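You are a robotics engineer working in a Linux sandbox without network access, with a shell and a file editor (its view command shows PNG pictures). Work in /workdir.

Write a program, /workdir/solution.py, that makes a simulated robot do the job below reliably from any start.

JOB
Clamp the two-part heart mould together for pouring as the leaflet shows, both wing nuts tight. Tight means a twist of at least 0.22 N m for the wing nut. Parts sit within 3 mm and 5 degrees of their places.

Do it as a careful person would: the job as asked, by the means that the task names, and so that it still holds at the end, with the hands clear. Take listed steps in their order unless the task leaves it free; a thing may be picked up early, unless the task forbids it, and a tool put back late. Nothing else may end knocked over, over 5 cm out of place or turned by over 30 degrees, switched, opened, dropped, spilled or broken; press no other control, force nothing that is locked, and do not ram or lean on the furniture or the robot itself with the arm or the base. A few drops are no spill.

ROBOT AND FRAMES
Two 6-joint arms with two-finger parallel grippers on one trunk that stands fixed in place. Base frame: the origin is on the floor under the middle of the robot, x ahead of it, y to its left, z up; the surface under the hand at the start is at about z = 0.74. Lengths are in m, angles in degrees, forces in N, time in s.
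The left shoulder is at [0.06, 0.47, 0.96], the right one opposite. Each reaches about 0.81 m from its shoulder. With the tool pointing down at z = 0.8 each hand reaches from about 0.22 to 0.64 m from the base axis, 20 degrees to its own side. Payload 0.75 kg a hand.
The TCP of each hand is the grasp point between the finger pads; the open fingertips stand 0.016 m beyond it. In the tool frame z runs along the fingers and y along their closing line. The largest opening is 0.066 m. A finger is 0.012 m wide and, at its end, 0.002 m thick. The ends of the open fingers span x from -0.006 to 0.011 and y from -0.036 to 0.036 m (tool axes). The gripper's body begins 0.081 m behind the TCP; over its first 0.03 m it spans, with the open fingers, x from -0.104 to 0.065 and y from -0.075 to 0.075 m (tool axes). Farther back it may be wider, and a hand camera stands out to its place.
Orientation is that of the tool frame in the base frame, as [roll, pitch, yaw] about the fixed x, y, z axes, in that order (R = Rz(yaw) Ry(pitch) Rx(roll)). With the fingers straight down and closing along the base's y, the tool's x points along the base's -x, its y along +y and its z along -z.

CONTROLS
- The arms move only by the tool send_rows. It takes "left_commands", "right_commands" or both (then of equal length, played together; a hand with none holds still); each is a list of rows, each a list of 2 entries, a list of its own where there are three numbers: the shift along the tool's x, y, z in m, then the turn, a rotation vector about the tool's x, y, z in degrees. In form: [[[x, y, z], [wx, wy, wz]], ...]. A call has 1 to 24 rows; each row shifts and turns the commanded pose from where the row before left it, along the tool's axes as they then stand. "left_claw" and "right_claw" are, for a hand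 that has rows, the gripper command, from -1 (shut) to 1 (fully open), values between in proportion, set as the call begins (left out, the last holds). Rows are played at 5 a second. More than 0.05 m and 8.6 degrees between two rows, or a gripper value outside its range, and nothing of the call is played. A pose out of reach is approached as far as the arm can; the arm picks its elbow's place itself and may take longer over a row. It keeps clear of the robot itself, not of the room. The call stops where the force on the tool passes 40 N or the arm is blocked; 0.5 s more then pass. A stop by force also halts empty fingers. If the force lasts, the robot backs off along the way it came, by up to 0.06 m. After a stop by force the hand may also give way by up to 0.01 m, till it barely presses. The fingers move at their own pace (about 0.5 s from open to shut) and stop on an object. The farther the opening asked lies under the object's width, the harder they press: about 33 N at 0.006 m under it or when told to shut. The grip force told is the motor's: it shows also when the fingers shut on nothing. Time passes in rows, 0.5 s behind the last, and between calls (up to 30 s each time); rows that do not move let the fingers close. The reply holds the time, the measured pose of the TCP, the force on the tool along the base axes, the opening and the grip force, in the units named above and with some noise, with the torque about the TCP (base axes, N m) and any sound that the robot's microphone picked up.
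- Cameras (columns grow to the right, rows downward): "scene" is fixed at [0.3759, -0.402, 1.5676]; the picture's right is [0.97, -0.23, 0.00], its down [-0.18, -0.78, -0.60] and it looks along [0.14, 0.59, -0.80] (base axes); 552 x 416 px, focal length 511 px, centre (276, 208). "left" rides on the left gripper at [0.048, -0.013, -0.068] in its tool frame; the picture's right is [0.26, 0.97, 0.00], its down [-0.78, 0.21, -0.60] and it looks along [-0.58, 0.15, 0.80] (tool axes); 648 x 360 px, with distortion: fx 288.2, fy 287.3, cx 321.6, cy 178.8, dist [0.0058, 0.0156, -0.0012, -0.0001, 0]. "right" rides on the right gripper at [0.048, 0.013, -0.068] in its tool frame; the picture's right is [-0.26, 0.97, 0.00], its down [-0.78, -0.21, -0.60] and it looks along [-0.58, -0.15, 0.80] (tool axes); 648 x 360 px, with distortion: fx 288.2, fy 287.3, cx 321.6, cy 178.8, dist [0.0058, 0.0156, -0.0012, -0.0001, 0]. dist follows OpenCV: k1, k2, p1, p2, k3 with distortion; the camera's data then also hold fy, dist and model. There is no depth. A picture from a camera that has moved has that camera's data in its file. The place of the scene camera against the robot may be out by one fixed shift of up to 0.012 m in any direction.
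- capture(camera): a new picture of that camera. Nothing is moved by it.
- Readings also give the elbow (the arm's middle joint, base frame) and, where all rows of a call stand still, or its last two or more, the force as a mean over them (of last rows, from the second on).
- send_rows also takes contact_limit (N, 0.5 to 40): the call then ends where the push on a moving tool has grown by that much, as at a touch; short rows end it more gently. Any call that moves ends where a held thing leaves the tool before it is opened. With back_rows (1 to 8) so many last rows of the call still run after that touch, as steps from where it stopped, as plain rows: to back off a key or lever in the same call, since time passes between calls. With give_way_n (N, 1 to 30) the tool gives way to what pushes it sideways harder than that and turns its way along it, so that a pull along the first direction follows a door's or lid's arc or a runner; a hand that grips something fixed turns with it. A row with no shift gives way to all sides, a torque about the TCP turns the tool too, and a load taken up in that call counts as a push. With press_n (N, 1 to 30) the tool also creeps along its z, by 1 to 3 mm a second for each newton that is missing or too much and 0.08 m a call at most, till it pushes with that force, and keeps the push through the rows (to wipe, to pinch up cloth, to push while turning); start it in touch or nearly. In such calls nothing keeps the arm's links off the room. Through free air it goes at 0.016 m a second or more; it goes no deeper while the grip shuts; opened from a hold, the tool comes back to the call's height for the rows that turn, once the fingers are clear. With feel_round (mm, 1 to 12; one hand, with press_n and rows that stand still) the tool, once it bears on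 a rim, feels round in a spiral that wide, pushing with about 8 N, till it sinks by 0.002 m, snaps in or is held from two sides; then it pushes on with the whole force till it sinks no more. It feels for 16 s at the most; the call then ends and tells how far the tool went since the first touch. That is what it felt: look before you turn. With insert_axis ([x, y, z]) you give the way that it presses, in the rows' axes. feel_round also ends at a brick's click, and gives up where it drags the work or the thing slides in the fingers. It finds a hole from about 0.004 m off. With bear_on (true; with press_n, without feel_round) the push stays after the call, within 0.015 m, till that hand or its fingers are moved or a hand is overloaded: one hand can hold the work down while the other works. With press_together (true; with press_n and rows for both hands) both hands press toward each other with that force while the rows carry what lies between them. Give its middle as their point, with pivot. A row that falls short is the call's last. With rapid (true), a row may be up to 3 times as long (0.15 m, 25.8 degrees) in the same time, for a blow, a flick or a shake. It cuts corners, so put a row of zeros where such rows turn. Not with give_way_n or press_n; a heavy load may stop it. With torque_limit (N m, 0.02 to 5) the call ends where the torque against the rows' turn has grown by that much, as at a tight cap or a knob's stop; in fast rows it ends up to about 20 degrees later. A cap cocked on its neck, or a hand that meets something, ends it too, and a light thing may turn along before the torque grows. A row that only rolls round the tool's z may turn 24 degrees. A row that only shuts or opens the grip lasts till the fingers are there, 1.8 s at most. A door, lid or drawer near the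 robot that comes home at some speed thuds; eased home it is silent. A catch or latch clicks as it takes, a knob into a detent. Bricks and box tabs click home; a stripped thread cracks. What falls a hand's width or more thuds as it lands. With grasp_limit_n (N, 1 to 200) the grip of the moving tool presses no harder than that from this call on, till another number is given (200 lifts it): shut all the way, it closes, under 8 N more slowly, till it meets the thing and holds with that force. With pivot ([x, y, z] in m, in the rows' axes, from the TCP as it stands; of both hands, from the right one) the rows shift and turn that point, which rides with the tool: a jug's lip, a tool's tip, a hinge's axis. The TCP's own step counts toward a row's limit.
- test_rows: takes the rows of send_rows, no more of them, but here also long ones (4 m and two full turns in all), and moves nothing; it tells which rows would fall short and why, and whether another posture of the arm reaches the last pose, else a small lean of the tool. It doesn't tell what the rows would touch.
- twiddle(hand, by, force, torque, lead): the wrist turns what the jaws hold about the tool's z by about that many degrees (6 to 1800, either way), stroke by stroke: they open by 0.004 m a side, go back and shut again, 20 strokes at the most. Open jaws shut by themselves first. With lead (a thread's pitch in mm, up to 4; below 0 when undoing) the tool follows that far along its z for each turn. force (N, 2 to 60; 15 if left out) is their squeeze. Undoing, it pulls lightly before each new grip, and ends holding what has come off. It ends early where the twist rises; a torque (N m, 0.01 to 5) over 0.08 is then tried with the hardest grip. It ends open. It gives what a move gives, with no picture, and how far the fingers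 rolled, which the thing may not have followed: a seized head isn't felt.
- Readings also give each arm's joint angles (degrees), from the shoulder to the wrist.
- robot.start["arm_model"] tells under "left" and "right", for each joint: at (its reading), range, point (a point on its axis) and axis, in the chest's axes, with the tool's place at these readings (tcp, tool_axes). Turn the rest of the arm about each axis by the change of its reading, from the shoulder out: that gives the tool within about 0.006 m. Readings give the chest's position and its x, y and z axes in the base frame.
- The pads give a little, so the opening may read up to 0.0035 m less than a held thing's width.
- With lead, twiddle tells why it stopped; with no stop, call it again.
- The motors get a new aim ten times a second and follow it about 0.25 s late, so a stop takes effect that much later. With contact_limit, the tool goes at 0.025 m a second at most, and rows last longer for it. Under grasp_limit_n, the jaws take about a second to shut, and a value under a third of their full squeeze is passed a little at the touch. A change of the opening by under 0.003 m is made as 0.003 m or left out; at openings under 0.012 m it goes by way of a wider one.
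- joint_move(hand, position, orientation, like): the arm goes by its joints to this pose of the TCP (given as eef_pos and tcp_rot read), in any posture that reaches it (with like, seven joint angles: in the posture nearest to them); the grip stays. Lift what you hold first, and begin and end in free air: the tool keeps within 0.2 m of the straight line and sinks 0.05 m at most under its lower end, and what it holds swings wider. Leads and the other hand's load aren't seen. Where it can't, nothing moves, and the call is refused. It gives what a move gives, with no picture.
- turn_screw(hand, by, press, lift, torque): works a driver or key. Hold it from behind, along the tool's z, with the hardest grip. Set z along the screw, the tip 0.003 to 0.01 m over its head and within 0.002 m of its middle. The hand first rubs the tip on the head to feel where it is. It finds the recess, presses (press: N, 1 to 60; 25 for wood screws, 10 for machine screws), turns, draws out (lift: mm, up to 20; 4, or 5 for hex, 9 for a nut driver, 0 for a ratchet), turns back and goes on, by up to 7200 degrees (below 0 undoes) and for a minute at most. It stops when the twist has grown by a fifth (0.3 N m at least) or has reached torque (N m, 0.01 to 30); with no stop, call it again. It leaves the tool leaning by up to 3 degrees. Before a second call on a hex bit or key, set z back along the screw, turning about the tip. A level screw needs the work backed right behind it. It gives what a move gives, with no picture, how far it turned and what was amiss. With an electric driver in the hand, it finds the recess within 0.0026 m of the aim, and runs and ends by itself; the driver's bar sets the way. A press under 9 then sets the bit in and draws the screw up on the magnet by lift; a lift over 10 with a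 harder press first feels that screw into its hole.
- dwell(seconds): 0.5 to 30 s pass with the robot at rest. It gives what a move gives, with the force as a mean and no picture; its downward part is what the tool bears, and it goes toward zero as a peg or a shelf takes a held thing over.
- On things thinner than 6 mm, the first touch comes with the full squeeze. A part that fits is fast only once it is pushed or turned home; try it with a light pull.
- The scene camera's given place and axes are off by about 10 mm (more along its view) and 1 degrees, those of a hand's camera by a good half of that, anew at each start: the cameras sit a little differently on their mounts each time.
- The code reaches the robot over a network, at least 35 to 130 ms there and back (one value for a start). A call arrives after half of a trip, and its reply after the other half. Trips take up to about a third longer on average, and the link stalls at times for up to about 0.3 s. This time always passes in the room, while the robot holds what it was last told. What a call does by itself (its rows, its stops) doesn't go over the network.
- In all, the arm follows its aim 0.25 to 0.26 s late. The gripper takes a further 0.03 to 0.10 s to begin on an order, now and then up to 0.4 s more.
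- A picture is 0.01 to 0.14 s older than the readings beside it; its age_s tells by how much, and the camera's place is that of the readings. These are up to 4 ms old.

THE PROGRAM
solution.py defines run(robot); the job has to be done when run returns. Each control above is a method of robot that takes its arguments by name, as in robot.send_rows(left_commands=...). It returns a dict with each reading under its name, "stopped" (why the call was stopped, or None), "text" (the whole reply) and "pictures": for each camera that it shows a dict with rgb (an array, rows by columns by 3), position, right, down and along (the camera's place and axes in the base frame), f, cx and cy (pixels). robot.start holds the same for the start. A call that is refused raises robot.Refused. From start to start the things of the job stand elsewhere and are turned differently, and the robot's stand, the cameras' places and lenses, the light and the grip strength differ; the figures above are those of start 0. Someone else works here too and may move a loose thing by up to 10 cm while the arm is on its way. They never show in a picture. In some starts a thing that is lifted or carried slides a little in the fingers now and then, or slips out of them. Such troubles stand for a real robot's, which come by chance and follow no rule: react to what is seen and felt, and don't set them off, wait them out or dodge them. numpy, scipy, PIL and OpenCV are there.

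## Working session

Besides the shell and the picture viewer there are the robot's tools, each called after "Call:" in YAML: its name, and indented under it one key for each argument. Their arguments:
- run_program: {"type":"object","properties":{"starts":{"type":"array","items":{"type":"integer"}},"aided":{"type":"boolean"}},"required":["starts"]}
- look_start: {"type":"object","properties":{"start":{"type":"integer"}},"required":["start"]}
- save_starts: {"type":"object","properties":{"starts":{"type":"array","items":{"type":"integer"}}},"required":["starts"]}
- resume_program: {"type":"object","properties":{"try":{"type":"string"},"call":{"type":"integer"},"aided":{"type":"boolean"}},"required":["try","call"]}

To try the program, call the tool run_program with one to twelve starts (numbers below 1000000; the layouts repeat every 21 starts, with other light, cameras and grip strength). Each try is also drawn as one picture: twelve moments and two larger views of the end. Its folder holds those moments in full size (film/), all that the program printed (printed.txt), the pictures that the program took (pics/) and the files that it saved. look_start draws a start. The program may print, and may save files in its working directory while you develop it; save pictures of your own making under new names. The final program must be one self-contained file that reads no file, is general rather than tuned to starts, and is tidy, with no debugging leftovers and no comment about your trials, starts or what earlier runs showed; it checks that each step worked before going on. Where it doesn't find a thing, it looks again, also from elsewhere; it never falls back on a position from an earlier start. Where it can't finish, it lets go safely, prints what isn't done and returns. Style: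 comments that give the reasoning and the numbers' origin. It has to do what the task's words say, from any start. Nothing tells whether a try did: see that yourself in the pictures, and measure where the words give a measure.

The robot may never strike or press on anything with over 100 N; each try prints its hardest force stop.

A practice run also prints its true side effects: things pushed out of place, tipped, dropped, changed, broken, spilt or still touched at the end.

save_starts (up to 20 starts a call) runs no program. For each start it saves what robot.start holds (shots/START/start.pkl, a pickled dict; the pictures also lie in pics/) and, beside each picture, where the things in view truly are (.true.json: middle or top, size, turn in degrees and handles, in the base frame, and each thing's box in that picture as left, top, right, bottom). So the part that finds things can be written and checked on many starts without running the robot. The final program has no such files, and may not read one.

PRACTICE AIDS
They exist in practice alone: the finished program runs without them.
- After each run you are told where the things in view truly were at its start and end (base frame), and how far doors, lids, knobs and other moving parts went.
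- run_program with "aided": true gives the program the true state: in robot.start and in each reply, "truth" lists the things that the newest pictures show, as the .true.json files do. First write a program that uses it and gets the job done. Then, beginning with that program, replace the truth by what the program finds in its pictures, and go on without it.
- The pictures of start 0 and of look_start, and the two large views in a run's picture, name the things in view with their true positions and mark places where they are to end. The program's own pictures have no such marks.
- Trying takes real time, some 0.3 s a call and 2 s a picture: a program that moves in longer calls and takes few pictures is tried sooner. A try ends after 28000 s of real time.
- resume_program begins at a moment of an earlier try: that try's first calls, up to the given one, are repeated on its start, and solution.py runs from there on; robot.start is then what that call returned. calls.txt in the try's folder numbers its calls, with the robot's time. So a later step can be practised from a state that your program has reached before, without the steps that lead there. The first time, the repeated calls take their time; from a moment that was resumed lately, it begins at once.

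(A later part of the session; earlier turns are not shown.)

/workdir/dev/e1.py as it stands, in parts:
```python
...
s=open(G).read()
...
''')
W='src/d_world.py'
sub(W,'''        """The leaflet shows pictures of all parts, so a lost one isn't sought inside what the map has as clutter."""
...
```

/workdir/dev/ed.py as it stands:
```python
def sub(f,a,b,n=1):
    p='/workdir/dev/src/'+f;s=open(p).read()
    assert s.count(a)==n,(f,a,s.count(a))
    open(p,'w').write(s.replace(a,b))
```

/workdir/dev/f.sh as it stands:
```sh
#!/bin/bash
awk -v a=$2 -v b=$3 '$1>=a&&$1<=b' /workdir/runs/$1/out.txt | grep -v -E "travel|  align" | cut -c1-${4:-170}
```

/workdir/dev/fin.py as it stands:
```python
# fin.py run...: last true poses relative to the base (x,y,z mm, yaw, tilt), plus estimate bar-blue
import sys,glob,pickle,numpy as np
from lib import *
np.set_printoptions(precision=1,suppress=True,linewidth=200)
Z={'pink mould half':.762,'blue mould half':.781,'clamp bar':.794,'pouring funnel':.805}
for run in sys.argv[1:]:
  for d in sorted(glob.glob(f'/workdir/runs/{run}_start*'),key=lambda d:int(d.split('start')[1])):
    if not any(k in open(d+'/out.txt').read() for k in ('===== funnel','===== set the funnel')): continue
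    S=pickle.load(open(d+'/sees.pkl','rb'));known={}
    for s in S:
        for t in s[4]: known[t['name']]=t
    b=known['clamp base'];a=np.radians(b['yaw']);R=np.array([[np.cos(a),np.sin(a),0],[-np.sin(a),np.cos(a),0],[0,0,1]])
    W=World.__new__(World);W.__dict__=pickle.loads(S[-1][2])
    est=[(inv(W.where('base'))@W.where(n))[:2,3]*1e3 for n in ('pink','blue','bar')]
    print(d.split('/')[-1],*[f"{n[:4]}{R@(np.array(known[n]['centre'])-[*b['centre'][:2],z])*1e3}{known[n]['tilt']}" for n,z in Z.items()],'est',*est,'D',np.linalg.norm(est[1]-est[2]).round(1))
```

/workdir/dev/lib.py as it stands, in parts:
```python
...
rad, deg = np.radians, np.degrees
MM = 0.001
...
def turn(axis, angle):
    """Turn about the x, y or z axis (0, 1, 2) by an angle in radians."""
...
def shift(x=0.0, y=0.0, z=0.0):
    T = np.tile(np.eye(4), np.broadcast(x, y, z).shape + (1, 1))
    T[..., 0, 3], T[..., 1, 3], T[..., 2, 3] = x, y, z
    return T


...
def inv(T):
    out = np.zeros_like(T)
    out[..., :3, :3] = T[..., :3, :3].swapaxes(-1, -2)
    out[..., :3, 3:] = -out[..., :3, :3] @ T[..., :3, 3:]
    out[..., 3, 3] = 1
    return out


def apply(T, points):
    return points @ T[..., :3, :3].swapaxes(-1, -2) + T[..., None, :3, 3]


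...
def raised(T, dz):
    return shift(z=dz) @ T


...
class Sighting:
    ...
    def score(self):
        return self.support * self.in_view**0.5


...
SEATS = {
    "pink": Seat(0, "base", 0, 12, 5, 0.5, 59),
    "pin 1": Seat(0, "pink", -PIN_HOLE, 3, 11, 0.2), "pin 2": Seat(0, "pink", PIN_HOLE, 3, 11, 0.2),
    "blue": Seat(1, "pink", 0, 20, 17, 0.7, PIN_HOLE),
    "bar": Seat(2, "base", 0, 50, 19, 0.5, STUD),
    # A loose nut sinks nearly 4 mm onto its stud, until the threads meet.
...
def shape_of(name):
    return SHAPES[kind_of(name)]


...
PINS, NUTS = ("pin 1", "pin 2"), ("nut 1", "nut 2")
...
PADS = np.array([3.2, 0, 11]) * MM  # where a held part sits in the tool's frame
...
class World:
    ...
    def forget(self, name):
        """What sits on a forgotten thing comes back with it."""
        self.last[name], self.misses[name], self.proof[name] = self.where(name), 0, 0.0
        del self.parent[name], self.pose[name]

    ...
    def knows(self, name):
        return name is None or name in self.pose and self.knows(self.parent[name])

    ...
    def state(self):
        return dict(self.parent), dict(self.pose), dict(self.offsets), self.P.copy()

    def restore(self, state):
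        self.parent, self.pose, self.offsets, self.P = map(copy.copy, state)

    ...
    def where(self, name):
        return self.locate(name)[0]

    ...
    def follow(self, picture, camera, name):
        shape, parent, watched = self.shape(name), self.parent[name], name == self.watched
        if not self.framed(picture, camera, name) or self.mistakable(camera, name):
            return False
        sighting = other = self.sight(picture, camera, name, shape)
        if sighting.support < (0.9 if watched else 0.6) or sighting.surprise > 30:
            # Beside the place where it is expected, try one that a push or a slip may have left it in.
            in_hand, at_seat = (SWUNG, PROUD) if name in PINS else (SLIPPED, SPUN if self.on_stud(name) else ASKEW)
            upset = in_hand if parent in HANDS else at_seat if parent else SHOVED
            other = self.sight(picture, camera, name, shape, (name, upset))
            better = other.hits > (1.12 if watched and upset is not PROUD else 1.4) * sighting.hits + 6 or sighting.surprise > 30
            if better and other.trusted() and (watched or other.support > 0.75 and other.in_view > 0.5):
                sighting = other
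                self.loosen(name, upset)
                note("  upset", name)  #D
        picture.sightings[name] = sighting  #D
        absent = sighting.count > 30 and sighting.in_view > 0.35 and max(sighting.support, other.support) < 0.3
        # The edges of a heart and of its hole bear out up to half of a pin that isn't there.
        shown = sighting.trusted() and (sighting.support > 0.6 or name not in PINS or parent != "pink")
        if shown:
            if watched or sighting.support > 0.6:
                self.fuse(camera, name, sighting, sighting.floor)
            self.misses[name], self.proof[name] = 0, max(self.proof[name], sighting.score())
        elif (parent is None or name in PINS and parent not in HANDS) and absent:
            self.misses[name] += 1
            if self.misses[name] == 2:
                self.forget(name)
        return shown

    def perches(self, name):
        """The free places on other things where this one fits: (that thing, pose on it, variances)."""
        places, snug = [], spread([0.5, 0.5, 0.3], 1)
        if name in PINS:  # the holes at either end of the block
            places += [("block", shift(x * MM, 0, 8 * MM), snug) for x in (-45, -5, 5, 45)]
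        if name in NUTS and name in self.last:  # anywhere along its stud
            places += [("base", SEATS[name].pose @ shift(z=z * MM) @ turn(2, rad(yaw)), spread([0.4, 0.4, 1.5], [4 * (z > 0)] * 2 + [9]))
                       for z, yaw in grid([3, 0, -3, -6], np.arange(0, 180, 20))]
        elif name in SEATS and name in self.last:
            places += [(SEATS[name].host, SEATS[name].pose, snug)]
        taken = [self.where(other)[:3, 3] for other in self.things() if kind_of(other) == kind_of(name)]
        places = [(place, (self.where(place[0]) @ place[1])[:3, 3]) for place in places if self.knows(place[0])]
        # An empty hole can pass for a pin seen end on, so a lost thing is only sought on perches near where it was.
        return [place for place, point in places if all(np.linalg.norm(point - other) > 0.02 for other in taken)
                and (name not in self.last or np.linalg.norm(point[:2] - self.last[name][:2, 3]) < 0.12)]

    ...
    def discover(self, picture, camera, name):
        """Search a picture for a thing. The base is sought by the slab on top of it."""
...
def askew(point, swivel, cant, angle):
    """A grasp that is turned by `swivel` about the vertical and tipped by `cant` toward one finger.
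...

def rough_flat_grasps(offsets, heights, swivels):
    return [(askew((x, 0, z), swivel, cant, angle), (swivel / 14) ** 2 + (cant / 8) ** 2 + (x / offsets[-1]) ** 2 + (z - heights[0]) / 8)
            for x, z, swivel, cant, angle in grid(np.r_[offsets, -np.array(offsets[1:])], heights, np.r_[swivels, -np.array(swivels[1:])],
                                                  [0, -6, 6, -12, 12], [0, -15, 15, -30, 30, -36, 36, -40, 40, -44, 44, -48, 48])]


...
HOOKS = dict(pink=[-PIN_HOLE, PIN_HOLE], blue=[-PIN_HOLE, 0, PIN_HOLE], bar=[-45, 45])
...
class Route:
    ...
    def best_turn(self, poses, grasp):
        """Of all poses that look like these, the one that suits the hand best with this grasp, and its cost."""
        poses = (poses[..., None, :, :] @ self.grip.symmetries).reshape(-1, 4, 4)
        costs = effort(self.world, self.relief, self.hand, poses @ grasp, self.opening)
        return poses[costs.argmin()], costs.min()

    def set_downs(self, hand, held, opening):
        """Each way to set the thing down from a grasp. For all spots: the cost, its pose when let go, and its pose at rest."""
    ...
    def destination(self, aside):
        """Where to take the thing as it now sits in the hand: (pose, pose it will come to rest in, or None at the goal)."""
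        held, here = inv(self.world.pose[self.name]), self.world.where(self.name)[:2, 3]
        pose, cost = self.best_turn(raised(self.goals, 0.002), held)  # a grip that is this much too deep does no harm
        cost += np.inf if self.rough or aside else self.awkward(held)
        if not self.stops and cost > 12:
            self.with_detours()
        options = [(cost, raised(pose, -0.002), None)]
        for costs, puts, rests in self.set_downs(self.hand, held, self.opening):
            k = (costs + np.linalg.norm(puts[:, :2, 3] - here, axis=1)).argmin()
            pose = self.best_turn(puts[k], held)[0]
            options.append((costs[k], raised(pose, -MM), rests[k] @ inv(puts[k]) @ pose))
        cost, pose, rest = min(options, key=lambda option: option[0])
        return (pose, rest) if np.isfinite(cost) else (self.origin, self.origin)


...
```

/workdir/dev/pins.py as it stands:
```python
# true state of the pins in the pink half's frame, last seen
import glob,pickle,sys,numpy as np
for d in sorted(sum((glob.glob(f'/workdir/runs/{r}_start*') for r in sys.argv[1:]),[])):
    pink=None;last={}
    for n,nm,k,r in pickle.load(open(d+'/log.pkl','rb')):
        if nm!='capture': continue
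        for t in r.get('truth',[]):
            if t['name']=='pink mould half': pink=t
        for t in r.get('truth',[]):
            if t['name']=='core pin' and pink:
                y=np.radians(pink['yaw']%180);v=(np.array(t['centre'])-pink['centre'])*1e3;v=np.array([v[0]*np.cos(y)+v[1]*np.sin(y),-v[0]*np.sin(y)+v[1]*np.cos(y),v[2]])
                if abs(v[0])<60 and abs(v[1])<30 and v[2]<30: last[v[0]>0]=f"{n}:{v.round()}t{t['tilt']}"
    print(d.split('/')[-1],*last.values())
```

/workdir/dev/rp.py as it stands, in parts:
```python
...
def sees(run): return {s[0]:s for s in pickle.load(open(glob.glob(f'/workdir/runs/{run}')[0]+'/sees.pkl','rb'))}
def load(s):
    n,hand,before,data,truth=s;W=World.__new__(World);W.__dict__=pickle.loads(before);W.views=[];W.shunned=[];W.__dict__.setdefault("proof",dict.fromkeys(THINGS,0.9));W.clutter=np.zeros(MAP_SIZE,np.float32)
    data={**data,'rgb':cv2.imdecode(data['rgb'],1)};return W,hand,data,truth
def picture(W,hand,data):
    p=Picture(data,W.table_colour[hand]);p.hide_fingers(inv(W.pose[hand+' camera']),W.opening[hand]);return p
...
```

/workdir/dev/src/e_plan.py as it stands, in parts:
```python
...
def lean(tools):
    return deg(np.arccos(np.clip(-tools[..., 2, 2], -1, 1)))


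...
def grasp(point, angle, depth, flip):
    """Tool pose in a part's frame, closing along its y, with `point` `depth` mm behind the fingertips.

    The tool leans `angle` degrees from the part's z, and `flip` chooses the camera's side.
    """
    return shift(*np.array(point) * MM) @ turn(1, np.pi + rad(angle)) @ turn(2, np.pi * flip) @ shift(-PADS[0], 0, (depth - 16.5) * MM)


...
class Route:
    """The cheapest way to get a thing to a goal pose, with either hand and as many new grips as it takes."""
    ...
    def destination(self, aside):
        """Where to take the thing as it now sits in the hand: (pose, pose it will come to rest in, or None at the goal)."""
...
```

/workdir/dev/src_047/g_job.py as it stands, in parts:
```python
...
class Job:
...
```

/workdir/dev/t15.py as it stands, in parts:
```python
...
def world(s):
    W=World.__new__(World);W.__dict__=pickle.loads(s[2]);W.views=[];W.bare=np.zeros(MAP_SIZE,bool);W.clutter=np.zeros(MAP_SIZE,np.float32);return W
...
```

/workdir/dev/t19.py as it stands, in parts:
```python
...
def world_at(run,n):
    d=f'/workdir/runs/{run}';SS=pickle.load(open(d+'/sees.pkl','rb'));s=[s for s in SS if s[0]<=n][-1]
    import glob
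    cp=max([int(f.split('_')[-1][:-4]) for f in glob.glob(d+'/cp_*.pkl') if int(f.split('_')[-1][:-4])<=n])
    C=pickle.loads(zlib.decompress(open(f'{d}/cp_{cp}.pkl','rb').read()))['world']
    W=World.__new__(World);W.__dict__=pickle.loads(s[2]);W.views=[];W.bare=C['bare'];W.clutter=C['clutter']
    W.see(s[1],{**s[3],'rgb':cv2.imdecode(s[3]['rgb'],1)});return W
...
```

View /workdir/view/a.png

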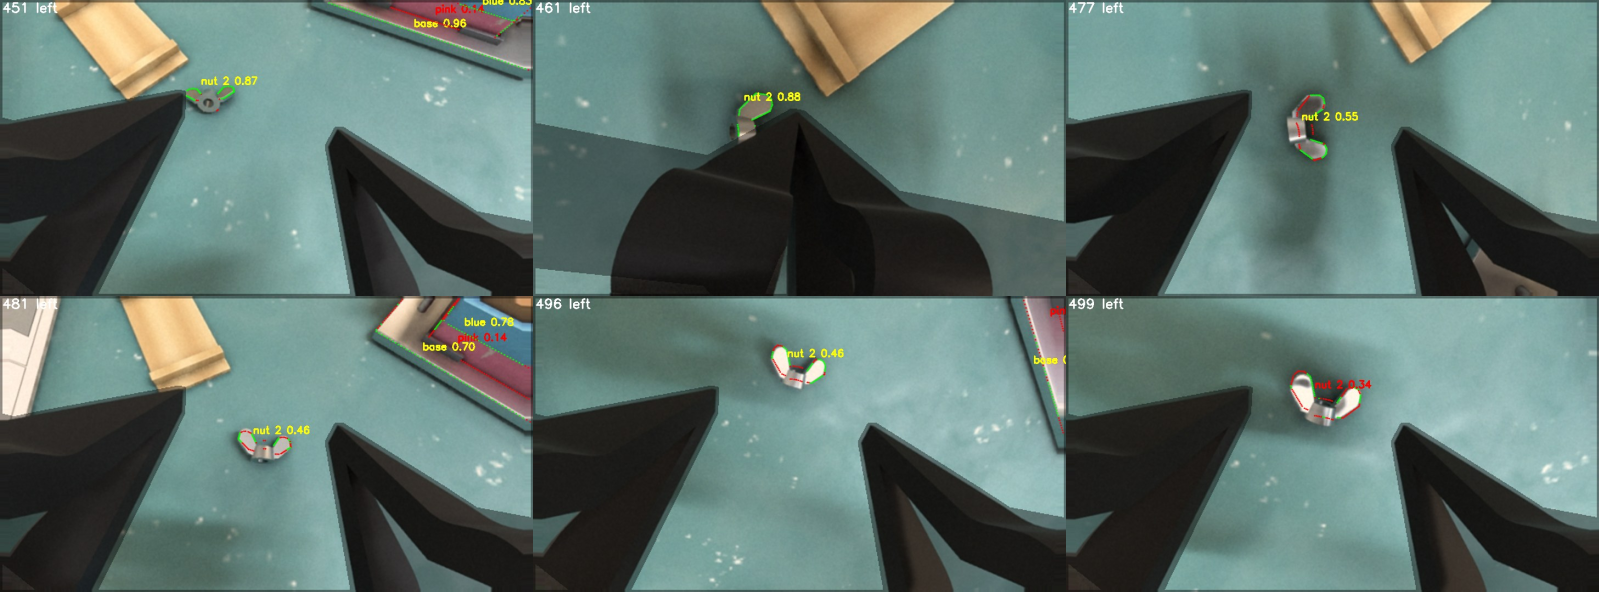

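```bash
cd /workdir/dev; cat > /tmp/e.py <<'E'
from ed import sub
sub('d_world.py','''        picture.sightings[name] = sighting  #D
        absent =''','''        picture.sightings[name] = sighting  #D
        if watched and name in NUTS and parent is None and 0.25 < sighting.support < 0.65 and self.tumbled(picture, camera, name, sighting):
            return True
        absent =''')
sub('d_world.py','''    def perches(self, name):
''','''    def tumbled(self, picture, camera, name, sighting):
        """The wings of a nut that has tipped over on its hub still fit the old pose. A fresh search has to beat that fit."""
        before = self.state()
        self.forget(name)
        self.proof[name] = sighting.score()
        found = self.discover(picture, camera, name)
        if not found:
            self.restore(before)
        return found

    def perches(self, name):
''')
sub('e_plan.py','''        for costs, puts, rests in self.set_downs(self.hand, held, self.opening):
            k = (costs + np.linalg.norm(puts[:, :2, 3] - here, axis=1)).argmin()
            pose = self.best_turn(puts[k], held)[0]
            options.append((costs[k], raised(pose, -MM), rests[k] @ inv(puts[k]) @ pose))
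        cost, pose, rest = min(options, key=lambda option: option[0])
        return (pose, rest) if np.isfinite(cost) else (self.origin, self.origin)''','''        for sag in (0, -8, 8, -16, 16) if self.kind in HOOKS else (0,):  # a slab that sags swings back in the fingers as it lands
            swung = held @ shift(*PADS) @ turn(1, rad(sag)) @ shift(*-PADS)
            for costs, puts, rests in self.set_downs(self.hand, swung, self.opening):
                k = (costs + np.linalg.norm(puts[:, :2, 3] - here, axis=1)).argmin()
                pose = self.best_turn(puts[k], swung)[0]
                options.append((costs[k] + abs(sag), raised(pose, -MM) @ swung @ inv(held), rests[k] @ inv(puts[k]) @ pose))
        cost, pose, rest = min(options, key=lambda option: option[0])
        return (pose, rest) if np.isfinite(cost) else (self.origin @ self.grasp @ inv(held), self.origin)''')
sub('e_plan.py','''def rough_flat_grasps(offsets, heights, swivels):
    return [(askew((x, 0, z), swivel, cant, angle), (swivel / 14) ** 2 + (cant / 8) ** 2 + (x / offsets[-1]) ** 2 + (z - heights[0]) / 8)
''','''def rough_flat_grasps(offsets, heights, swivels):
    """A slab turns flush with the pads about the finger that is nearer its end, so a swivel moves the hold outward."""
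    return [(askew((x * (1 - abs(swivel) / 280), 0, z), swivel, cant, angle),
             (swivel / 14) ** 2 + (cant / 8) ** 2 + (x / offsets[-1]) ** 2 + (z - heights[0]) / 8)
''')
E
PYTHONPATH=. python /tmp/e.py; ./mk.py tr=10 n=1400; grep -n "origin" src/*.py | cut -c1-170; cat > t37.py <<'E'
# replay half-fitting loose nuts
import glob,re,sys
from t19 import *
import lib
runs=sorted(glob.glob('/workdir/runs/04[4-7]_start*'))[int(sys.argv[1])::2]
for d in runs:
    run=d.split('/')[-1];name=None;S=None
    for l in open(d+'/out.txt'):
        m=re.search(r' route (\w+(?: \d)?)',l)
        if m: name=m[1]
        if name not in NUTS or ' see ' not in l: continue
        m=re.search(name+r'!?:(0\.\d+)/',l)
        if not m or not 0.25<float(m[1])<0.65: continue
        n=int(l.split()[0]);S=S or {s[0]:s for s in pickle.load(open(d+'/sees.pkl','rb'))}
        st=pickle.loads(S[n][2])
        if st['parent'].get(name,1) is not None or st['watched']!=name: continue
        old=st['pose'][name];W=world_at(run,n)
        if not W.knows(name): print(run,n,m[1],'lost');continue
        T=W.where(name);c=apply(T,shape_of(name).middle[None])[0]
        t=min([t for t in S[n][4] if t['name']=='wing nut'],key=lambda t:np.linalg.norm(np.array(t['centre'])-c),default=None)
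        print(run,n,m[1],'tilt old',deg(np.arccos(old[2,2])).round(),'new',deg(np.arccos(T[2,2])).round(),'true',t and t['tilt'],'moved',(np.linalg.norm(T[:3,3]-old[:3,3])*1e3).round(1),'support',round(W.picture.sightings[name].support,2),flush=True)
E
export OMP_NUM_THREADS=1; python t37.py 0 > /tmp/a.txt 2>&1 & python t37.py 1 > /tmp/b.txt 2>&1; wait; cat /tmp/a.txt /tmp/b.txt | cut -c1-150 | head -70
```

```text
src/b_models.py:4:# Sizes are in mm, measured from close pictures of the parts. A part's origin is the middle of its
src/c_vision.py:175:    """The pose shifted and turned about its own origin, in the axes of its parent."""
src/d_world.py:38:    """A part tilted about its x, with its middle over the origin and its lowest point at a height."""
src/d_world.py:155:        """Pose in the base frame, and how the errors move it (as a twist about the frame's origin)."""
src/e_plan.py:187:        self.origin, self.tries = world.where(name), 0
src/e_plan.py:331:        return (pose, rest) if np.isfinite(cost) else (self.origin @ self.grasp @ inv(held), self.origin)
src/g_job.py:180:        route.origin = world.where(name)
044_start90 465 0.62 tilt old 0.0 new 0.0 true 0 moved 0.1 support 0.62
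045_start130 415 0.58 tilt old 0.0 new 0.0 true 0 moved 0.1 support 0.58
045_start137 681 0.28 tilt old 90.0 new 90.0 true 118 moved 0.0 support 0.28
045_start148 533 0.61 tilt old 90.0 new 117.0 true 118 moved 6.8 support 0.86
045_start148 536 0.42 tilt old 90.0 new 117.0 true 118 moved 3.0 support 0.94
045_start148 543 0.39 tilt old 90.0 new 90.0 true 118 moved 0.0 support 0.39
045_start148 547 0.43 tilt old 90.0 new 117.0 true 118 moved 2.9 support 0.91
045_start148 551 0.40 tilt old 90.0 new 117.0 true 118 moved 3.2 support 0.88
045_start157 445 0.60 tilt old 0.0 new 0.0 true 0 moved 0.0 support 0.6
045_start170 389 0.51 tilt old 90.0 new 117.0 true 118 moved 6.5 support 0.89
045_start170 393 0.40 tilt old 90.0 new 117.0 true 118 moved 3.1 support 0.91
045_start170 400 0.38 tilt old 90.0 new 117.0 true 118 moved 3.0 support 0.95
045_start170 404 0.29 tilt old 90.0 new 90.0 true 118 moved 0.0 support 0.29
045_start170 408 0.49 tilt old 90.0 new 117.0 true 118 moved 3.0 support 0.94
045_start170 416 0.64 tilt old 90.0 new 117.0 true 118 moved 3.4 support 0.89
045_start170 419 0.51 tilt old 90.0 new 117.0 true 118 moved 3.3 support 0.82
044_start89 361 0.34 tilt old 90.0 new 90.0 true 118 moved 0.0 support 0.34
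044_start89 498 0.58 tilt old 180.0 new 180.0 true 180 moved 0.1 support 0.58
044_start89 527 0.62 tilt old 180.0 new 180.0 true None moved 0.0 support 0.62
044_start89 557 0.64 tilt old 180.0 new 180.0 true 180 moved 0.1 support 0.64
044_start89 585 0.57 tilt old 180.0 new 180.0 true 180 moved 0.0 support 0.57
044_start89 702 0.61 tilt old 180.0 new 180.0 true 180 moved 0.0 support 0.61
044_start89 732 0.49 tilt old 180.0 new 180.0 true 180 moved 0.1 support 0.49
044_start89 760 0.55 tilt old 180.0 new 180.0 true 180 moved 0.0 support 0.55
044_start89 788 0.62 tilt old 180.0 new 180.0 true 180 moved 0.0 support 0.62
044_start89 818 0.58 tilt old 180.0 new 180.0 true None moved 0.0 support 0.58
044_start89 846 0.50 tilt old 180.0 new 180.0 true 180 moved 0.0 support 0.5
044_start96 542 0.38 tilt old 90.0 new 117.0 true 118 moved 27.7 support 0.93
044_start96 545 0.33 tilt old 90.0 new 117.0 true 118 moved 27.5 support 0.87
044_start96 548 0.34 tilt old 90.0 new 117.0 true 118 moved 27.8 support 0.92
044_start96 617 0.35 tilt old 0.0 new 0.0 true 0 moved 5.3 support 0.87
046_start157 436 0.63 tilt old 0.0 new 0.0 true 0 moved 0.1 support 0.63
047_start169 477 0.55 tilt old 117.0 new 88.0 true 90 moved 7.9 support 0.92
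047_start169 481 0.46 tilt old 116.0 new 91.0 true 90 moved 3.9 support 0.94
047_start169 484 0.31 tilt old 116.0 new 91.0 true 90 moved 3.5 support 0.92
047_start169 490 0.47 tilt old 116.0 new 91.0 true 90 moved 3.5 support 0.94
047_start169 496 0.46 tilt old 116.0 new 91.0 true 90 moved 3.4 support 0.92
047_start169 499 0.34 tilt old 116.0 new 91.0 true 90 moved 3.4 support 0.89
047_start169 505 0.50 tilt old 116.0 new 91.0 true 90 moved 3.4 support 0.94
047_start169 511 0.49 tilt old 116.0 new 91.0 true 90 moved 3.5 support 0.93
047_start169 514 0.38 tilt old 115.0 new 91.0 true 90 moved 3.3 support 0.9
047_start169 520 0.47 tilt old 115.0 new 91.0 true 90 moved 3.4 support 0.94
047_start169 526 0.27 tilt old 115.0 new 89.0 true 90 moved 3.6 support 0.79
047_start169 532 0.52 tilt old 115.0 new 89.0 true 90 moved 3.3 support 0.94
047_start169 538 0.35 tilt old 115.0 new 91.0 true 90 moved 3.3 support 0.91
047_start169 544 0.51 tilt old 115.0 new 91.0 true 90 moved 3.3 support 0.94
047_start169 551 0.40 tilt old 115.0 new 88.0 true 90 moved 3.2 support 0.96
047_start169 558 0.51 tilt old 115.0 new 91.0 true 90 moved 3.2 support 0.93
047_start169 570 0.51 tilt old 115.0 new 88.0 true 90 moved 3.2 support 0.94
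047_start169 576 0.43 tilt old 114.0 new 91.0 true 90 moved 3.1 support 0.94
047_start169 582 0.52 tilt old 114.0 new 91.0 true 90 moved 3.2 support 0.93
047_start169 589 0.57 tilt old 114.0 new 90.0 true 90 moved 3.0 support 0.82
047_start169 607 0.36 tilt old 114.0 new 88.0 true 90 moved 8.2 support 0.93
047_start169 611 0.54 tilt old 114.0 new 91.0 true 90 moved 7.8 support 0.94
047_start169 614 0.45 tilt old 115.0 new 90.0 true 90 moved 3.0 support 0.94
047_start169 617 0.34 tilt old 115.0 new 90.0 true 90 moved 3.3 support 0.91
047_start169 623 0.51 tilt old 115.0 new 90.0 true 90 moved 3.2 support 0.95
047_start169 629 0.26 tilt old 115.0 new 91.0 true 90 moved 3.0 support 0.9
047_start180 523 0.59 tilt old 0.0 new 0.0 true 0 moved 0.0 support 0.59
047_start210 530 0.33 tilt old 90.0 new 117.0 true 118 moved 7.6 support 0.89
```

```bash
cd /workdir/dev; cat > /tmp/e.py <<'E'
from ed import sub
sub('e_plan.py','''        self.origin, self.tries = world.where(name), 0
''','''        self.tries, self.width, self.taken = 0, None, None  # the last two: opening, and (tool, part) as the fingers shut
''')
sub('e_plan.py','''        return (pose, rest) if np.isfinite(cost) else (self.origin @ self.grasp @ inv(held), self.origin)''',
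'''        # With no free spot in reach, the hand goes back to where it took the thing.
        return (pose, rest) if np.isfinite(cost) else (self.taken[0] @ inv(held), self.taken[1])''')
sub('g_job.py','''        route.origin = world.where(name)
''','''        route.taken = arm.tool, world.where(name)
''')
E
PYTHONPATH=. python /tmp/e.py; ./mk.py tr=10 n=1400; cat > t38.py <<'E'
# first plan for each slab with the present code against the logged one
import glob,re,sys
from t19 import *
def plan(W,name):
    J=Job.__new__(Job);J.world=W
    return J.plan(name)
seen=set()
runs=[]
for d in sorted(glob.glob('/workdir/runs/04[5-7]_start*'))[::-1]:
    s=int(d.split('start')[1])%21
    if s not in seen: seen.add(s);runs.append(d)
for d in runs[int(sys.argv[1])::2]:
    run=d.split('/')[-1];done=set()
    for l in open(d+'/out.txt'):
        m=re.search(r'(\d+) route (bar|blue|pink) (\w+) ([\d.]+) True \[(.*)\] ([\d.]+)',l)
        if m and m[2] not in done:
            done.add(m[2]);W=world_at(run,int(m[1]));R=plan(W,m[2])
            print(run,int(run.split('start')[1])%21,m[2],m[3],m[4],m[5],m[6],'->',R.hand,round(R.cost,1),R.rough,'DRAG' if R.pull is not None else '',(R.grasp[:3,3]*1e3).round(),lean(R.grasp).round(),flush=True)
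if sys.argv[1]=='0':
    W=world_at('047_start185',326);R=Route(W,'bar',W.where('base')@SEATS['bar'].pose);R.world=world_at('047_start185',341);R.hand='right'
    p,r=R.destination(False);print(p[:3].round(2),r[:3].round(2),lean(p@inv(R.world.pose['bar'])))
E
export OMP_NUM_THREADS=1; python t38.py 0 > /tmp/a.txt 2>&1 & python t38.py 1 > /tmp/b.txt 2>&1; wait; cat /tmp/a.txt /tmp/b.txt | cut -c1-150 | head -70
```

```text
047_start223 13 bar right 21.1 87. -5. 13. 36.0 -> right 21.2 True  [82. -5. 13.] 36.0
047_start210 0 bar left 13.2 87.  3. 14. 31.0 -> left 13.5 True  [85.  2. 13.] 36.0
047_start185 17 blue left 13.4 27. -3. 18. 36.0 -> left 13.4 True  [26. -3. 18.] 36.0
047_start185 17 bar right 22.3 86. -7. 10. 36.0 -> right 20.8 True  [79. -7. 12.] 40.0
047_start180 12 bar right 18.3 88. -4. 16. 40.0 -> right 18.4 True  [85. -3. 15.] 36.0
047_start173 5 bar left 15.9 88.  4. 16. 36.0 -> left 16.0 True  [82.  4. 16.] 36.0
047_start169 1 bar left 12.8 88.  2. 13. 36.0 -> left 12.9 True  [85.  2. 13.] 36.0
046_start82 19 bar right 14.9 88. -3. 13. 36.0 -> right 15.3 True  [85. -3. 15.] 36.0
046_start78 15 blue left 12.2 27. -3. 18. 36.0 -> left 12.2 True  [26. -3. 18.] 36.0
046_start78 15 bar right 14.1 88. -3. 15. 36.0 -> right 14.1 True  [85. -3. 15.] 36.0
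[[ 0.17 -0.98 -0.05  0.33]
 [ 0.95  0.17 -0.27 -0.25]
 [ 0.28 -0.    0.96  0.72]] [[ 0.17 -0.98  0.    0.33]
 [ 0.98  0.17  0.   -0.25]
 [ 0.    0.    1.    0.74]] 34.515770881495435
047_start221 11 bar right 19.5 41. -7. 12. 40.0 -> right 19.5 True  [38. -7. 12.] 40.0
047_start188 20 bar right 16.9 -85.   2.  21. 44.0 -> right 17.7 True  [-82.   3.  18.] 44.0
047_start184 16 bar left 13.7 89.  2. 13. 40.0 -> left 13.8 True  [86.  2. 13.] 40.0
047_start176 8 bar left 15.4 87.  3. 14. 31.0 -> left 15.9 True  [85.  3. 15.] 36.0
047_start172 4 bar right 14.5 42. -4. 16. 36.0 -> right 14.5 True  [39. -4. 16.] 36.0
046_start81 18 pink left 9.2 33.  0. 20. 0.0 -> left 0.1 False  [ 3.  0. 24.] 0.0
```

```bash
cd /workdir/dev; export OMP_NUM_THREADS=1; python fin.py 047 | cut -c1-150; python pins.py 047 | cut -c1-120; for a in "047_start210 340 440" "047_start184 395 470" "047_start221 505 590" "047_start172 485 590"; do echo "== $a"; ./f.sh $a 150 | grep -E "route|TROUBLE|destination|width|found"; done
```

```text
047_start161 pink[-0.6  0.8  0. ]0 blue[0. 0. 0.]0 clam[-0.8 -0.6  0. ]0 pour[0. 0. 0.]0 est [-0.2  0.5] [-0.5  0.7] [-0.2 -0.2] D 1.0
047_start172 pink[-0.9 -1.1  0. ]0 blue[-0.9 -1.1  0. ]0 clam[ 0.1 -1.   0. ]0 pour[ 0.2 -2.   0. ]0 est [-0.7 -0.7] [-0.1 -0.9] [ 0.5 -0.5] D 0.7
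047_start173 pink[0. 0. 0.]0 blue[0.5 0.8 0. ]0 clam[0.5 0.8 0. ]0 pour[1.4 0.3 0. ]0 est [0.  0.6] [0.3 0.9] [0.6 0.5] D 0.6
047_start176 pink[0. 0. 0.]0 blue[ 1.3 -0.4  0. ]0 clam[0.9 0.5 0. ]0 pour[ 1.3 -0.4  0. ]0 est [-0.5  0.5] [0.2 0.8] [0.3 0.8] D 0.1
047_start180 pink[1.  0.2 0. ]0 blue[1.  0.2 0. ]0 clam[-0.2  1.   0. ]0 pour[0. 0. 0.]0 est [-0.7  0.5] [-0.6  1. ] [ 0.2 -0.7] D 1.9
047_start184 pink[-1.  -0.1  0. ]0 blue[-0.9 -1.1  0. ]0 clam[-1.  -0.1  0. ]0 pour[-0.9 -1.1  0. ]0 est [0.5 0.7] [0.4 1.2] [0.3 0.7] D 0.5
047_start188 pink[0. 0. 0.]0 blue[0. 0. 0.]0 clam[0. 0. 0.]0 pour[-0.9 -0.5  0. ]0 est [ 0.2 -0.6] [ 0.2 -1.4] [0. 1.] D 2.4
047_start210 pink[0. 0. 0.]0 blue[0.1 1.  0. ]0 clam[0. 0. 0.]0 pour[0. 0. 0.]0 est [ 0.5 -0. ] [ 0.5 -0.3] [ 0.7 -0.5] D 0.3
047_start221 pink[1.  0.1 0. ]0 blue[1.  0.1 0. ]0 clam[1.  0.1 0. ]0 pour[1.  0.1 0. ]0 est [-0.1  0.1] [-0.5  0.3] [0.1 0.7] D 0.7
047_start223 pink[0. 0. 0.]0 blue[0. 0. 0.]0 clam[-1.  -0.2  0. ]0 pour[0. 0. 0.]0 est [ 0.1 -0.3] [ 0.1 -0.3] [ 0.8 -0.1] D 0.7
047_start161 289:[-31.   0.  10.]t0 289:[31. -1. 10.]t0
047_start169 293:[-31.  -0.  10.]t0 293:[31. -0. 10.]t0
047_start172 800:[-31.   0.  10.]t0 800:[31.  1. 10.]t0
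047_start173 239:[-31.   0.  10.]t0 231:[31.  1. 10.]t1
047_start176 285:[-31.  -0.  10.]t0 285:[30. -0. 10.]t0
047_start180 765:[-31.   1.  10.]t0 765:[32.  1. 10.]t0
047_start184 314:[31.  0. 10.]t0 314:[-31.  -0.  10.]t0
047_start185 409:[-30.  -0.  10.]t0 326:[31. -0. 10.]t0
047_start188 830:[-32.   1.  10.]t0 254:[31. -1. 10.]t0
047_start210 296:[-30.  -0.  10.]t0 828:[31.  0. 10.]t0
047_start221 811:[-30.   0.  10.]t0 811:[31. -0. 10.]t0
047_start223 337:[-32.  -1.  10.]t0 566:[31.  0. 10.]t0
== 047_start210 340 440
 343 route nut 1 left 8.1 False [ 0. 11. 16.] 70.0
 350 TROUBLE nut 1 does not show
 358   found nut 1 0.91 [ 0.27 -0.02  0.75]
 363 route nut 1 left 13.4 True [ 4. 11. 10.] 83.0
 374 width 0.0303
 375 TROUBLE nut 1 slipped out
 383   found nut 1 0.76 [ 0.25 -0.01  0.74]
 383 route nut 1 left inf False [ 0.  3. 26.] 0.0
 383 TROUBLE nut 1 is out of reach
 392   found nut 1 0.83 [ 0.24 -0.01  0.74]
 392 route nut 1 left 1.7 False [ 0.  6. 25.] 15.0
 404 width 0.0375
 408 destination [0.5  0.06 0.81] True
== 047_start184 395 470
 396 route nut 1 right 6.8 False [ 0. 11. 17.] 65.0
 411 width 0.0029
 415 TROUBLE missed nut 1
 426   found nut 1 0.77 [ 0.39 -0.24  0.74]
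 429 route nut 1 right 0.0 False [ 0. -3. 26.] 0.0
 441 width 0.0374
 445 destination [ 0.35 -0.05  0.81] True
== 047_start221 505 590
 510 route nut 2 right 6.9 False [ 0. 11. 17.] 65.0
 523 width 0.0
 527 TROUBLE missed nut 2
 538   found nut 2 0.92 [ 0.45 -0.25  0.75]
 541 route nut 2 right 7.0 False [ 0. 11. 17.] 65.0
 556 width 0.0029
 560 TROUBLE missed nut 2
 573   found nut 2 0.65 [ 0.45 -0.24  0.74]
 576 route nut 2 right 0.0 False [ 0. -3. 26.] 0.0
 588 width 0.0376
== 047_start172 485 590
 488 route nut 2 right 7.7 False [ 0. 11. 16.] 70.0
 494 TROUBLE nut 2 does not show
 501   found nut 2 0.81 [ 0.5  -0.02  0.75]
 506 route nut 2 right 17.5 True [ 0. 13.  6.] 105.0
 519 width 0.0377
 523 destination [ 0.41 -0.4   0.75] False
 537 route nut 2 right 6.8 False [ 0. 11. 17.] 65.0
 553 width 0.0029
 557 TROUBLE missed nut 2
 567   found nut 2 0.68 [ 0.41 -0.39  0.74]
 570 route nut 2 right 0.0 False [ 0. -3. 26.] 0.0
 583 width 0.0377
 587 destination [ 0.28 -0.11  0.81] True
```

```bash
cd /workdir/dev; export OMP_NUM_THREADS=1; cat wrap.py; cat mk.py; cat t18.py; python t18.py 045 046 047 | cut -c1-200
```

```text
# ---- development wrapper
import pickle, time, traceback, base64, copy, zlib
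np.set_printoptions(precision=2, suppress=True, linewidth=200)
OUT = open('out.txt', 'w'); DEV = dict(n=0, t=0, truth={}, log=[], sees=[], t0=time.time())
NAME = {'clamp base': 'base', 'pink mould half': 'pink', 'blue mould half': 'blue', 'clamp bar': 'bar', 'parts block': 'block', 'pouring funnel': 'funnel', 'wing nut': 'nut', 'core pin': 'pin'}
CEN = dict(base=34.5, pink=10, blue=9, bar=4, block=10, funnel=25, nut=10.5, pin=17)
def note(*a):
    _note(*a)
    if a and a[0]=='TROUBLE':
        DEV['tr']=DEV.get('tr',0)+1
        if DEV['tr']>MAXTR: raise KeyboardInterrupt
    if DEV['n']>MAXN and a[0]!='END': raise KeyboardInterrupt
def _note(*a): print(f"{DEV['n']:4d}", *[[round(float(x), 2) for x in v] if isinstance(v, list) and v and isinstance(v[0], float) else v for v in a], file=OUT, flush=True)
def state(job):
    views, job.world.views = job.world.views, []; pic = job.world.__dict__.pop('picture', None)
    s = dict(job={k: (None if k == 'route' else v) for k, v in job.__dict__.items() if k not in ('arms', 'world')}, world=job.world.__dict__, n=DEV['n'],
             arms={h: {k: ({a: b for a, b in v.items() if a not in ('pictures', 'truth', 'arm_model')} if k == 'reply' else v) for k, v in a.__dict__.items() if k not in ('robot', 'world')} for h, a in job.arms.items()})
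    s = pickle.dumps(s); job.world.views = views; return zlib.compress(s)
def checkpoint(job, label):
    note('=====', label, f"t={DEV['t']} real={time.time() - DEV['t0']:.0f}"); open(f"cp_{DEV['n']}.pkl", 'wb').write(state(job))
    if label == STOP_AT: raise KeyboardInterrupt
class Rec:
    def __init__(s, robot): s.r = robot; s.start = robot.start; s.Refused = robot.Refused
    def __getattr__(s, name):
        def f(**k):
            rep = getattr(s.r, name)(**k); DEV['n'] += 1; DEV['t'] = rep.get('t', DEV['t'])
            if 'truth' in rep and name == 'capture': DEV['truth'] = rep['truth']
            ex = [l for l in rep['text'].split('\n') if not l.startswith(('t:', 'left_', 'right_', 'chest', 'left j', 'right j', 'taken', 'stopped'))]
            if ex: note('  TEXT', ex)
            DEV['log'].append((DEV['n'], name, k, {a: b for a, b in rep.items() if a not in ('pictures', 'text')}))
            return rep
        return f
def errors(W, names):
    out = {}
    for n in names:
        k = kind_of(n); C = [t for t in DEV['truth'] if NAME.get(t['name']) == k]
        if not C or not W.knows(n): continue
        T = W.where(n); c = apply(T, np.array([[0, 0, CEN[k] * MM]]))[0]; t = min(C, key=lambda t: np.linalg.norm(c - t['centre']))
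        out[n] = np.r_[(c - t['centre']) * 1e3, 0 if k in ROUND else (deg(np.arctan2(T[1, 0], T[0, 0])) - t['yaw'] + 90) % 180 - 90, deg(np.arccos(min(T[2, 2], 1))) - t['tilt']]
    return out
_see = World.see
def see(W, hand, data, survey=False):
    before = pickle.dumps({k: v for k, v in W.__dict__.items() if k not in ('views', 'bare', 'clutter', 'picture')})
    shown = _see(W, hand, data, survey); pic = W.picture; n = DEV['n']
    DEV['sees'].append((n, hand, before, {**data, 'rgb': cv2.imencode('.png', data['rgb'])[1]}, DEV['truth']))
    sc = 1.5; im = cv2.resize(np.clip(pic.rgb[..., ::-1] * (.6 + .4 * pic.clear[..., None]), 0, 255).astype(np.uint8), None, fx=sc, fy=sc, interpolation=cv2.INTER_CUBIC)
    for m, s in pic.sightings.items():
        if s.count:
            for u, w in zip(*s.marks): cv2.circle(im, tuple(np.round(((u + .5) * sc - .5) * 8).astype(int)), 7, (0, 255, 0) if w > .5 else (0, 0, 255), -1, cv2.LINE_AA, 3)
            u = s.marks[0].mean(0) * sc; cv2.putText(im, f'{m} {s.support:.2f}', (int(u[0]) - 20, int(u[1]) - 15), 0, .6, (0, 255, 255) if s.trusted() else (0, 0, 255), 2)
    cv2.putText(im, f'{n} {hand}', (4, 22), 0, .8, (255, 255, 255), 2); cv2.imwrite(f'v{n:04d}.jpg', im, [cv2.IMWRITE_JPEG_QUALITY, 88])
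    E = errors(W, shown); F = (W.watched, SEATS[W.watched].host) if W.watched else ()
    note('  see', hand[0], ' '.join(f"{m}{'' if s.trusted() else '!'}{'^' if W.parent.get(m) in HANDS else ''}:{s.support:.2f}/{s.count}" + (str(E[m].round(1)) if m in E and (m in F or np.abs(E[m][:3]).max() > 12) else '') for m, s in pic.sightings.items() if s.count and (m in F or survey or not s.trusted() and s.count > 30)))
    return shown
World.see = see
def run(robot):
    r = Rec(robot)
    try:
        if RESUME is None: job = Job(r)
        else:
            s = pickle.loads(zlib.decompress(base64.b64decode(RESUME))); job = Job.__new__(Job); job.__dict__ = s['job']; job.world = World.__new__(World); job.world.__dict__ = s['world']; job.arms = {}; DEV['n'] = s['n']
            for h in HANDS: a = job.arms[h] = Arm.__new__(Arm); a.__dict__ = s['arms'][h]; a.robot, a.world = r, job.world
        MAIN(job)
    except KeyboardInterrupt: pass
    except Exception: note(traceback.format_exc()); print(traceback.format_exc()[-300:])
    finally:
        note('END', f"t={DEV['t']} real={time.time() - DEV['t0']:.0f}"); pickle.dump(DEV['log'], open('log.pkl', 'wb')); pickle.dump(DEV['sees'], open('sees.pkl', 'wb'))
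def MAIN(job):
    try: job.assemble()
    except Unfinished as e: note('UNFINISHED', e); print('UNFINISHED', e)
    job.leave()
#!/usr/bin/env python3
# mk.py [stop=label] [resume=run:call] [extra=file]
import sys,glob,base64
o=dict(a.split('=',1) for a in sys.argv[1:])
src=''.join(open(f).read() for f in sorted(glob.glob('/workdir/dev/src/*.py')))
open('/workdir/dev/lib.py','w').write(src+'\ndef note(*a): pass\ndef checkpoint(*a): pass\n')
res=None
if 'resume' in o:
    run,call=o['resume'].split(':');res=base64.b64encode(open(glob.glob(f'/workdir/runs/{run}*')[0]+f'/cp_{call}.pkl','rb').read()).decode()
open('/workdir/solution.py','w').write(src+open('/workdir/dev/wrap.py').read()+(open(o['extra']).read() if 'extra' in o else '')+f"\nSTOP_AT={o.get('stop')!r}\nRESUME={res!r}\nMAXTR={o.get('tr',4)}\nMAXN={o.get('n',1400)}\n")
# rolled nut grasps: height of the fingertip edge over the low wing's tip at closing
import glob,re,pickle,numpy as np,sys
from lib import *
np.set_printoptions(precision=1,suppress=True,linewidth=220)
rows=[]
for d in sorted(sum((glob.glob(f'/workdir/runs/{r}_start*') for r in sys.argv[1:]),[])):
    SS=pickle.load(open(d+'/sees.pkl','rb'));S={s[0]:s for s in SS};L=open(d+'/out.txt').read().split('\n');cur=None;log=None;first={}
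    for i,l in enumerate(L):
        w=l.split()
        if len(w)<3: continue
        if w[1]=='route': cur=' '.join(w[2:4]) if w[2]=='nut' else None;rt=w
        if w[1]=='see': n=int(w[0])
        if w[1]=='width' and cur:
            k=first[cur]=first.get(cur,0)+1
            s=S[n];W=World.__new__(World);W.__dict__=pickle.loads(s[2]);W.views=[];W.bare=np.zeros(MAP_SIZE,bool);W.clutter=np.zeros(MAP_SIZE,np.float32)
            if not W.knows(cur) or abs(W.where(cur)[2,0])<0.2: continue
            hand=s[1];W.see(hand,{**s[3],'rgb':cv2.imdecode(s[3]['rgb'],1)});T=W.where(cur)
            log=log or {n:r for n,nm,k,r in pickle.load(open(d+'/log.pkl','rb'))}
            r=log[int(w[0])-1];sh=shift(0.06,0.47*(1 if hand=='left' else -1),0.96)
            W.moved(hand,inverse(inv(sh)@tool_reading(r,hand))[0]);tool=W.where(hand)
            tips=apply(inv(tool)@T,np.array([[19,0,15],[-19,0,15]])*MM)*1e3;low=0 if T[2,0]<0 else 1
            corners=(apply(tool,finger(FINGER_TIP[:2],np.sign(tips[low,1]),0.037)*MM)[:,2]-TABLE)*1e3
            bad=any('TROUBLE' in x for x in L[i:i+5])
            rows.append((bad,rt[-1],k,w[2],'low',tips[low],'high',tips[1-low],'corners',corners,d.split('/')[-1],w[0]))
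for r in sorted(rows,key=lambda r:(r[0],r[5][2])): print(*r)
False 65.0 3 0.0368 low [ 5.4 17.5 15.4] high [  0.3 -18.7   5.1] corners [0.5 4.7] 045_start152 381
False 65.0 3 0.0366 low [ 4.9 17.4 15.7] high [ -0.2 -18.6   4.8] corners [0.2 4.4] 045_start148 606
False 65.0 3 0.0367 low [  5.2 -18.   15.7] high [ 0.1 18.1  5.1] corners [0.4 4.7] 045_start137 728
False 65.0 3 0.0372 low [  1.2 -17.9  15.8] high [ 6.4 18.1  5. ] corners [4.7 0.5] 046_start163 445
False 60.0 2 0.0369 low [ 0.6 18.4 16. ] high [  6.9 -17.5   5.4] corners [5.5 0.4] 046_start78 490
False 60.0 2 0.0367 low [ 0.8 17.3 16. ] high [  7.  -18.6   5.2] corners [5.5 0.4] 045_start189 550
False 60.0 3 0.0366 low [  1.4 -18.   16.2] high [ 7.7 18.1  6.3] corners [5.5 0.4] 047_start210 575
False 65.0 3 0.0369 low [ 1.6 17.3 16.2] high [  6.7 -18.8   5.4] corners [5.1 0.8] 045_start170 455
False 65.0 2 0.0374 low [  4.7 -18.   16.4] high [-0.4 18.2  5.8] corners [0.7 4.9] 045_start196 543
False 70.0 1 0.0359 low [  4.2 -18.7  16.6] high [-0.1 17.4  5.7] corners [0.7 4.4] 045_start159 351
True 83.0 1 0.0303 low [21.6 12.7 12.1] high [ -4.6 -13.9   4.8] corners [0.5 2.2] 047_start210 374
True 80.0 7 0.003 low [ 2.  18.6 15.5] high [  4.  -17.5   3.7] corners [2.5 0.7] 045_start137 528
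True 65.0 2 0.0363 low [ 5.6 18.  15.6] high [  0.5 -18.1   5. ] corners [0.4 4.8] 047_start173 327
True 65.0 6 0.0365 low [ 4.9 17.9 15.7] high [  0.  -18.3   5.3] corners [0.5 4.7] 045_start137 507
True 65.0 2 0.0 low [ 5.1 18.7 16.1] high [ -0.1 -17.4   5.6] corners [0.7 5. ] 046_start163 415
True 60.0 4 0.0362 low [ 0.8 19.1 16.3] high [  6.9 -16.9   5.5] corners [5.9 0.7] 045_start137 453
True 65.0 2 0.0029 low [ 5.1 17.6 16.4] high [ -0.5 -18.3   5.5] corners [0.9 5.3] 047_start184 411
True 65.0 2 0.0029 low [  4.2 -18.3  16.4] high [-0.8 17.7  5.3] corners [0.5 4.8] 047_start172 553
True 65.0 2 0.0 low [ 4.6 17.6 16.5] high [ -0.7 -18.4   5.6] corners [0.7 5.1] 047_start221 523
True 65.0 2 0.0 low [  4.3 -17.9  16.6] high [-0.7 18.1  5.5] corners [0.8 5.1] 045_start137 386
True 65.0 3 0.0029 low [ 4.9 18.4 16.8] high [ -0.7 -17.6   5.9] corners [0.5 5.1] 047_start221 556
```

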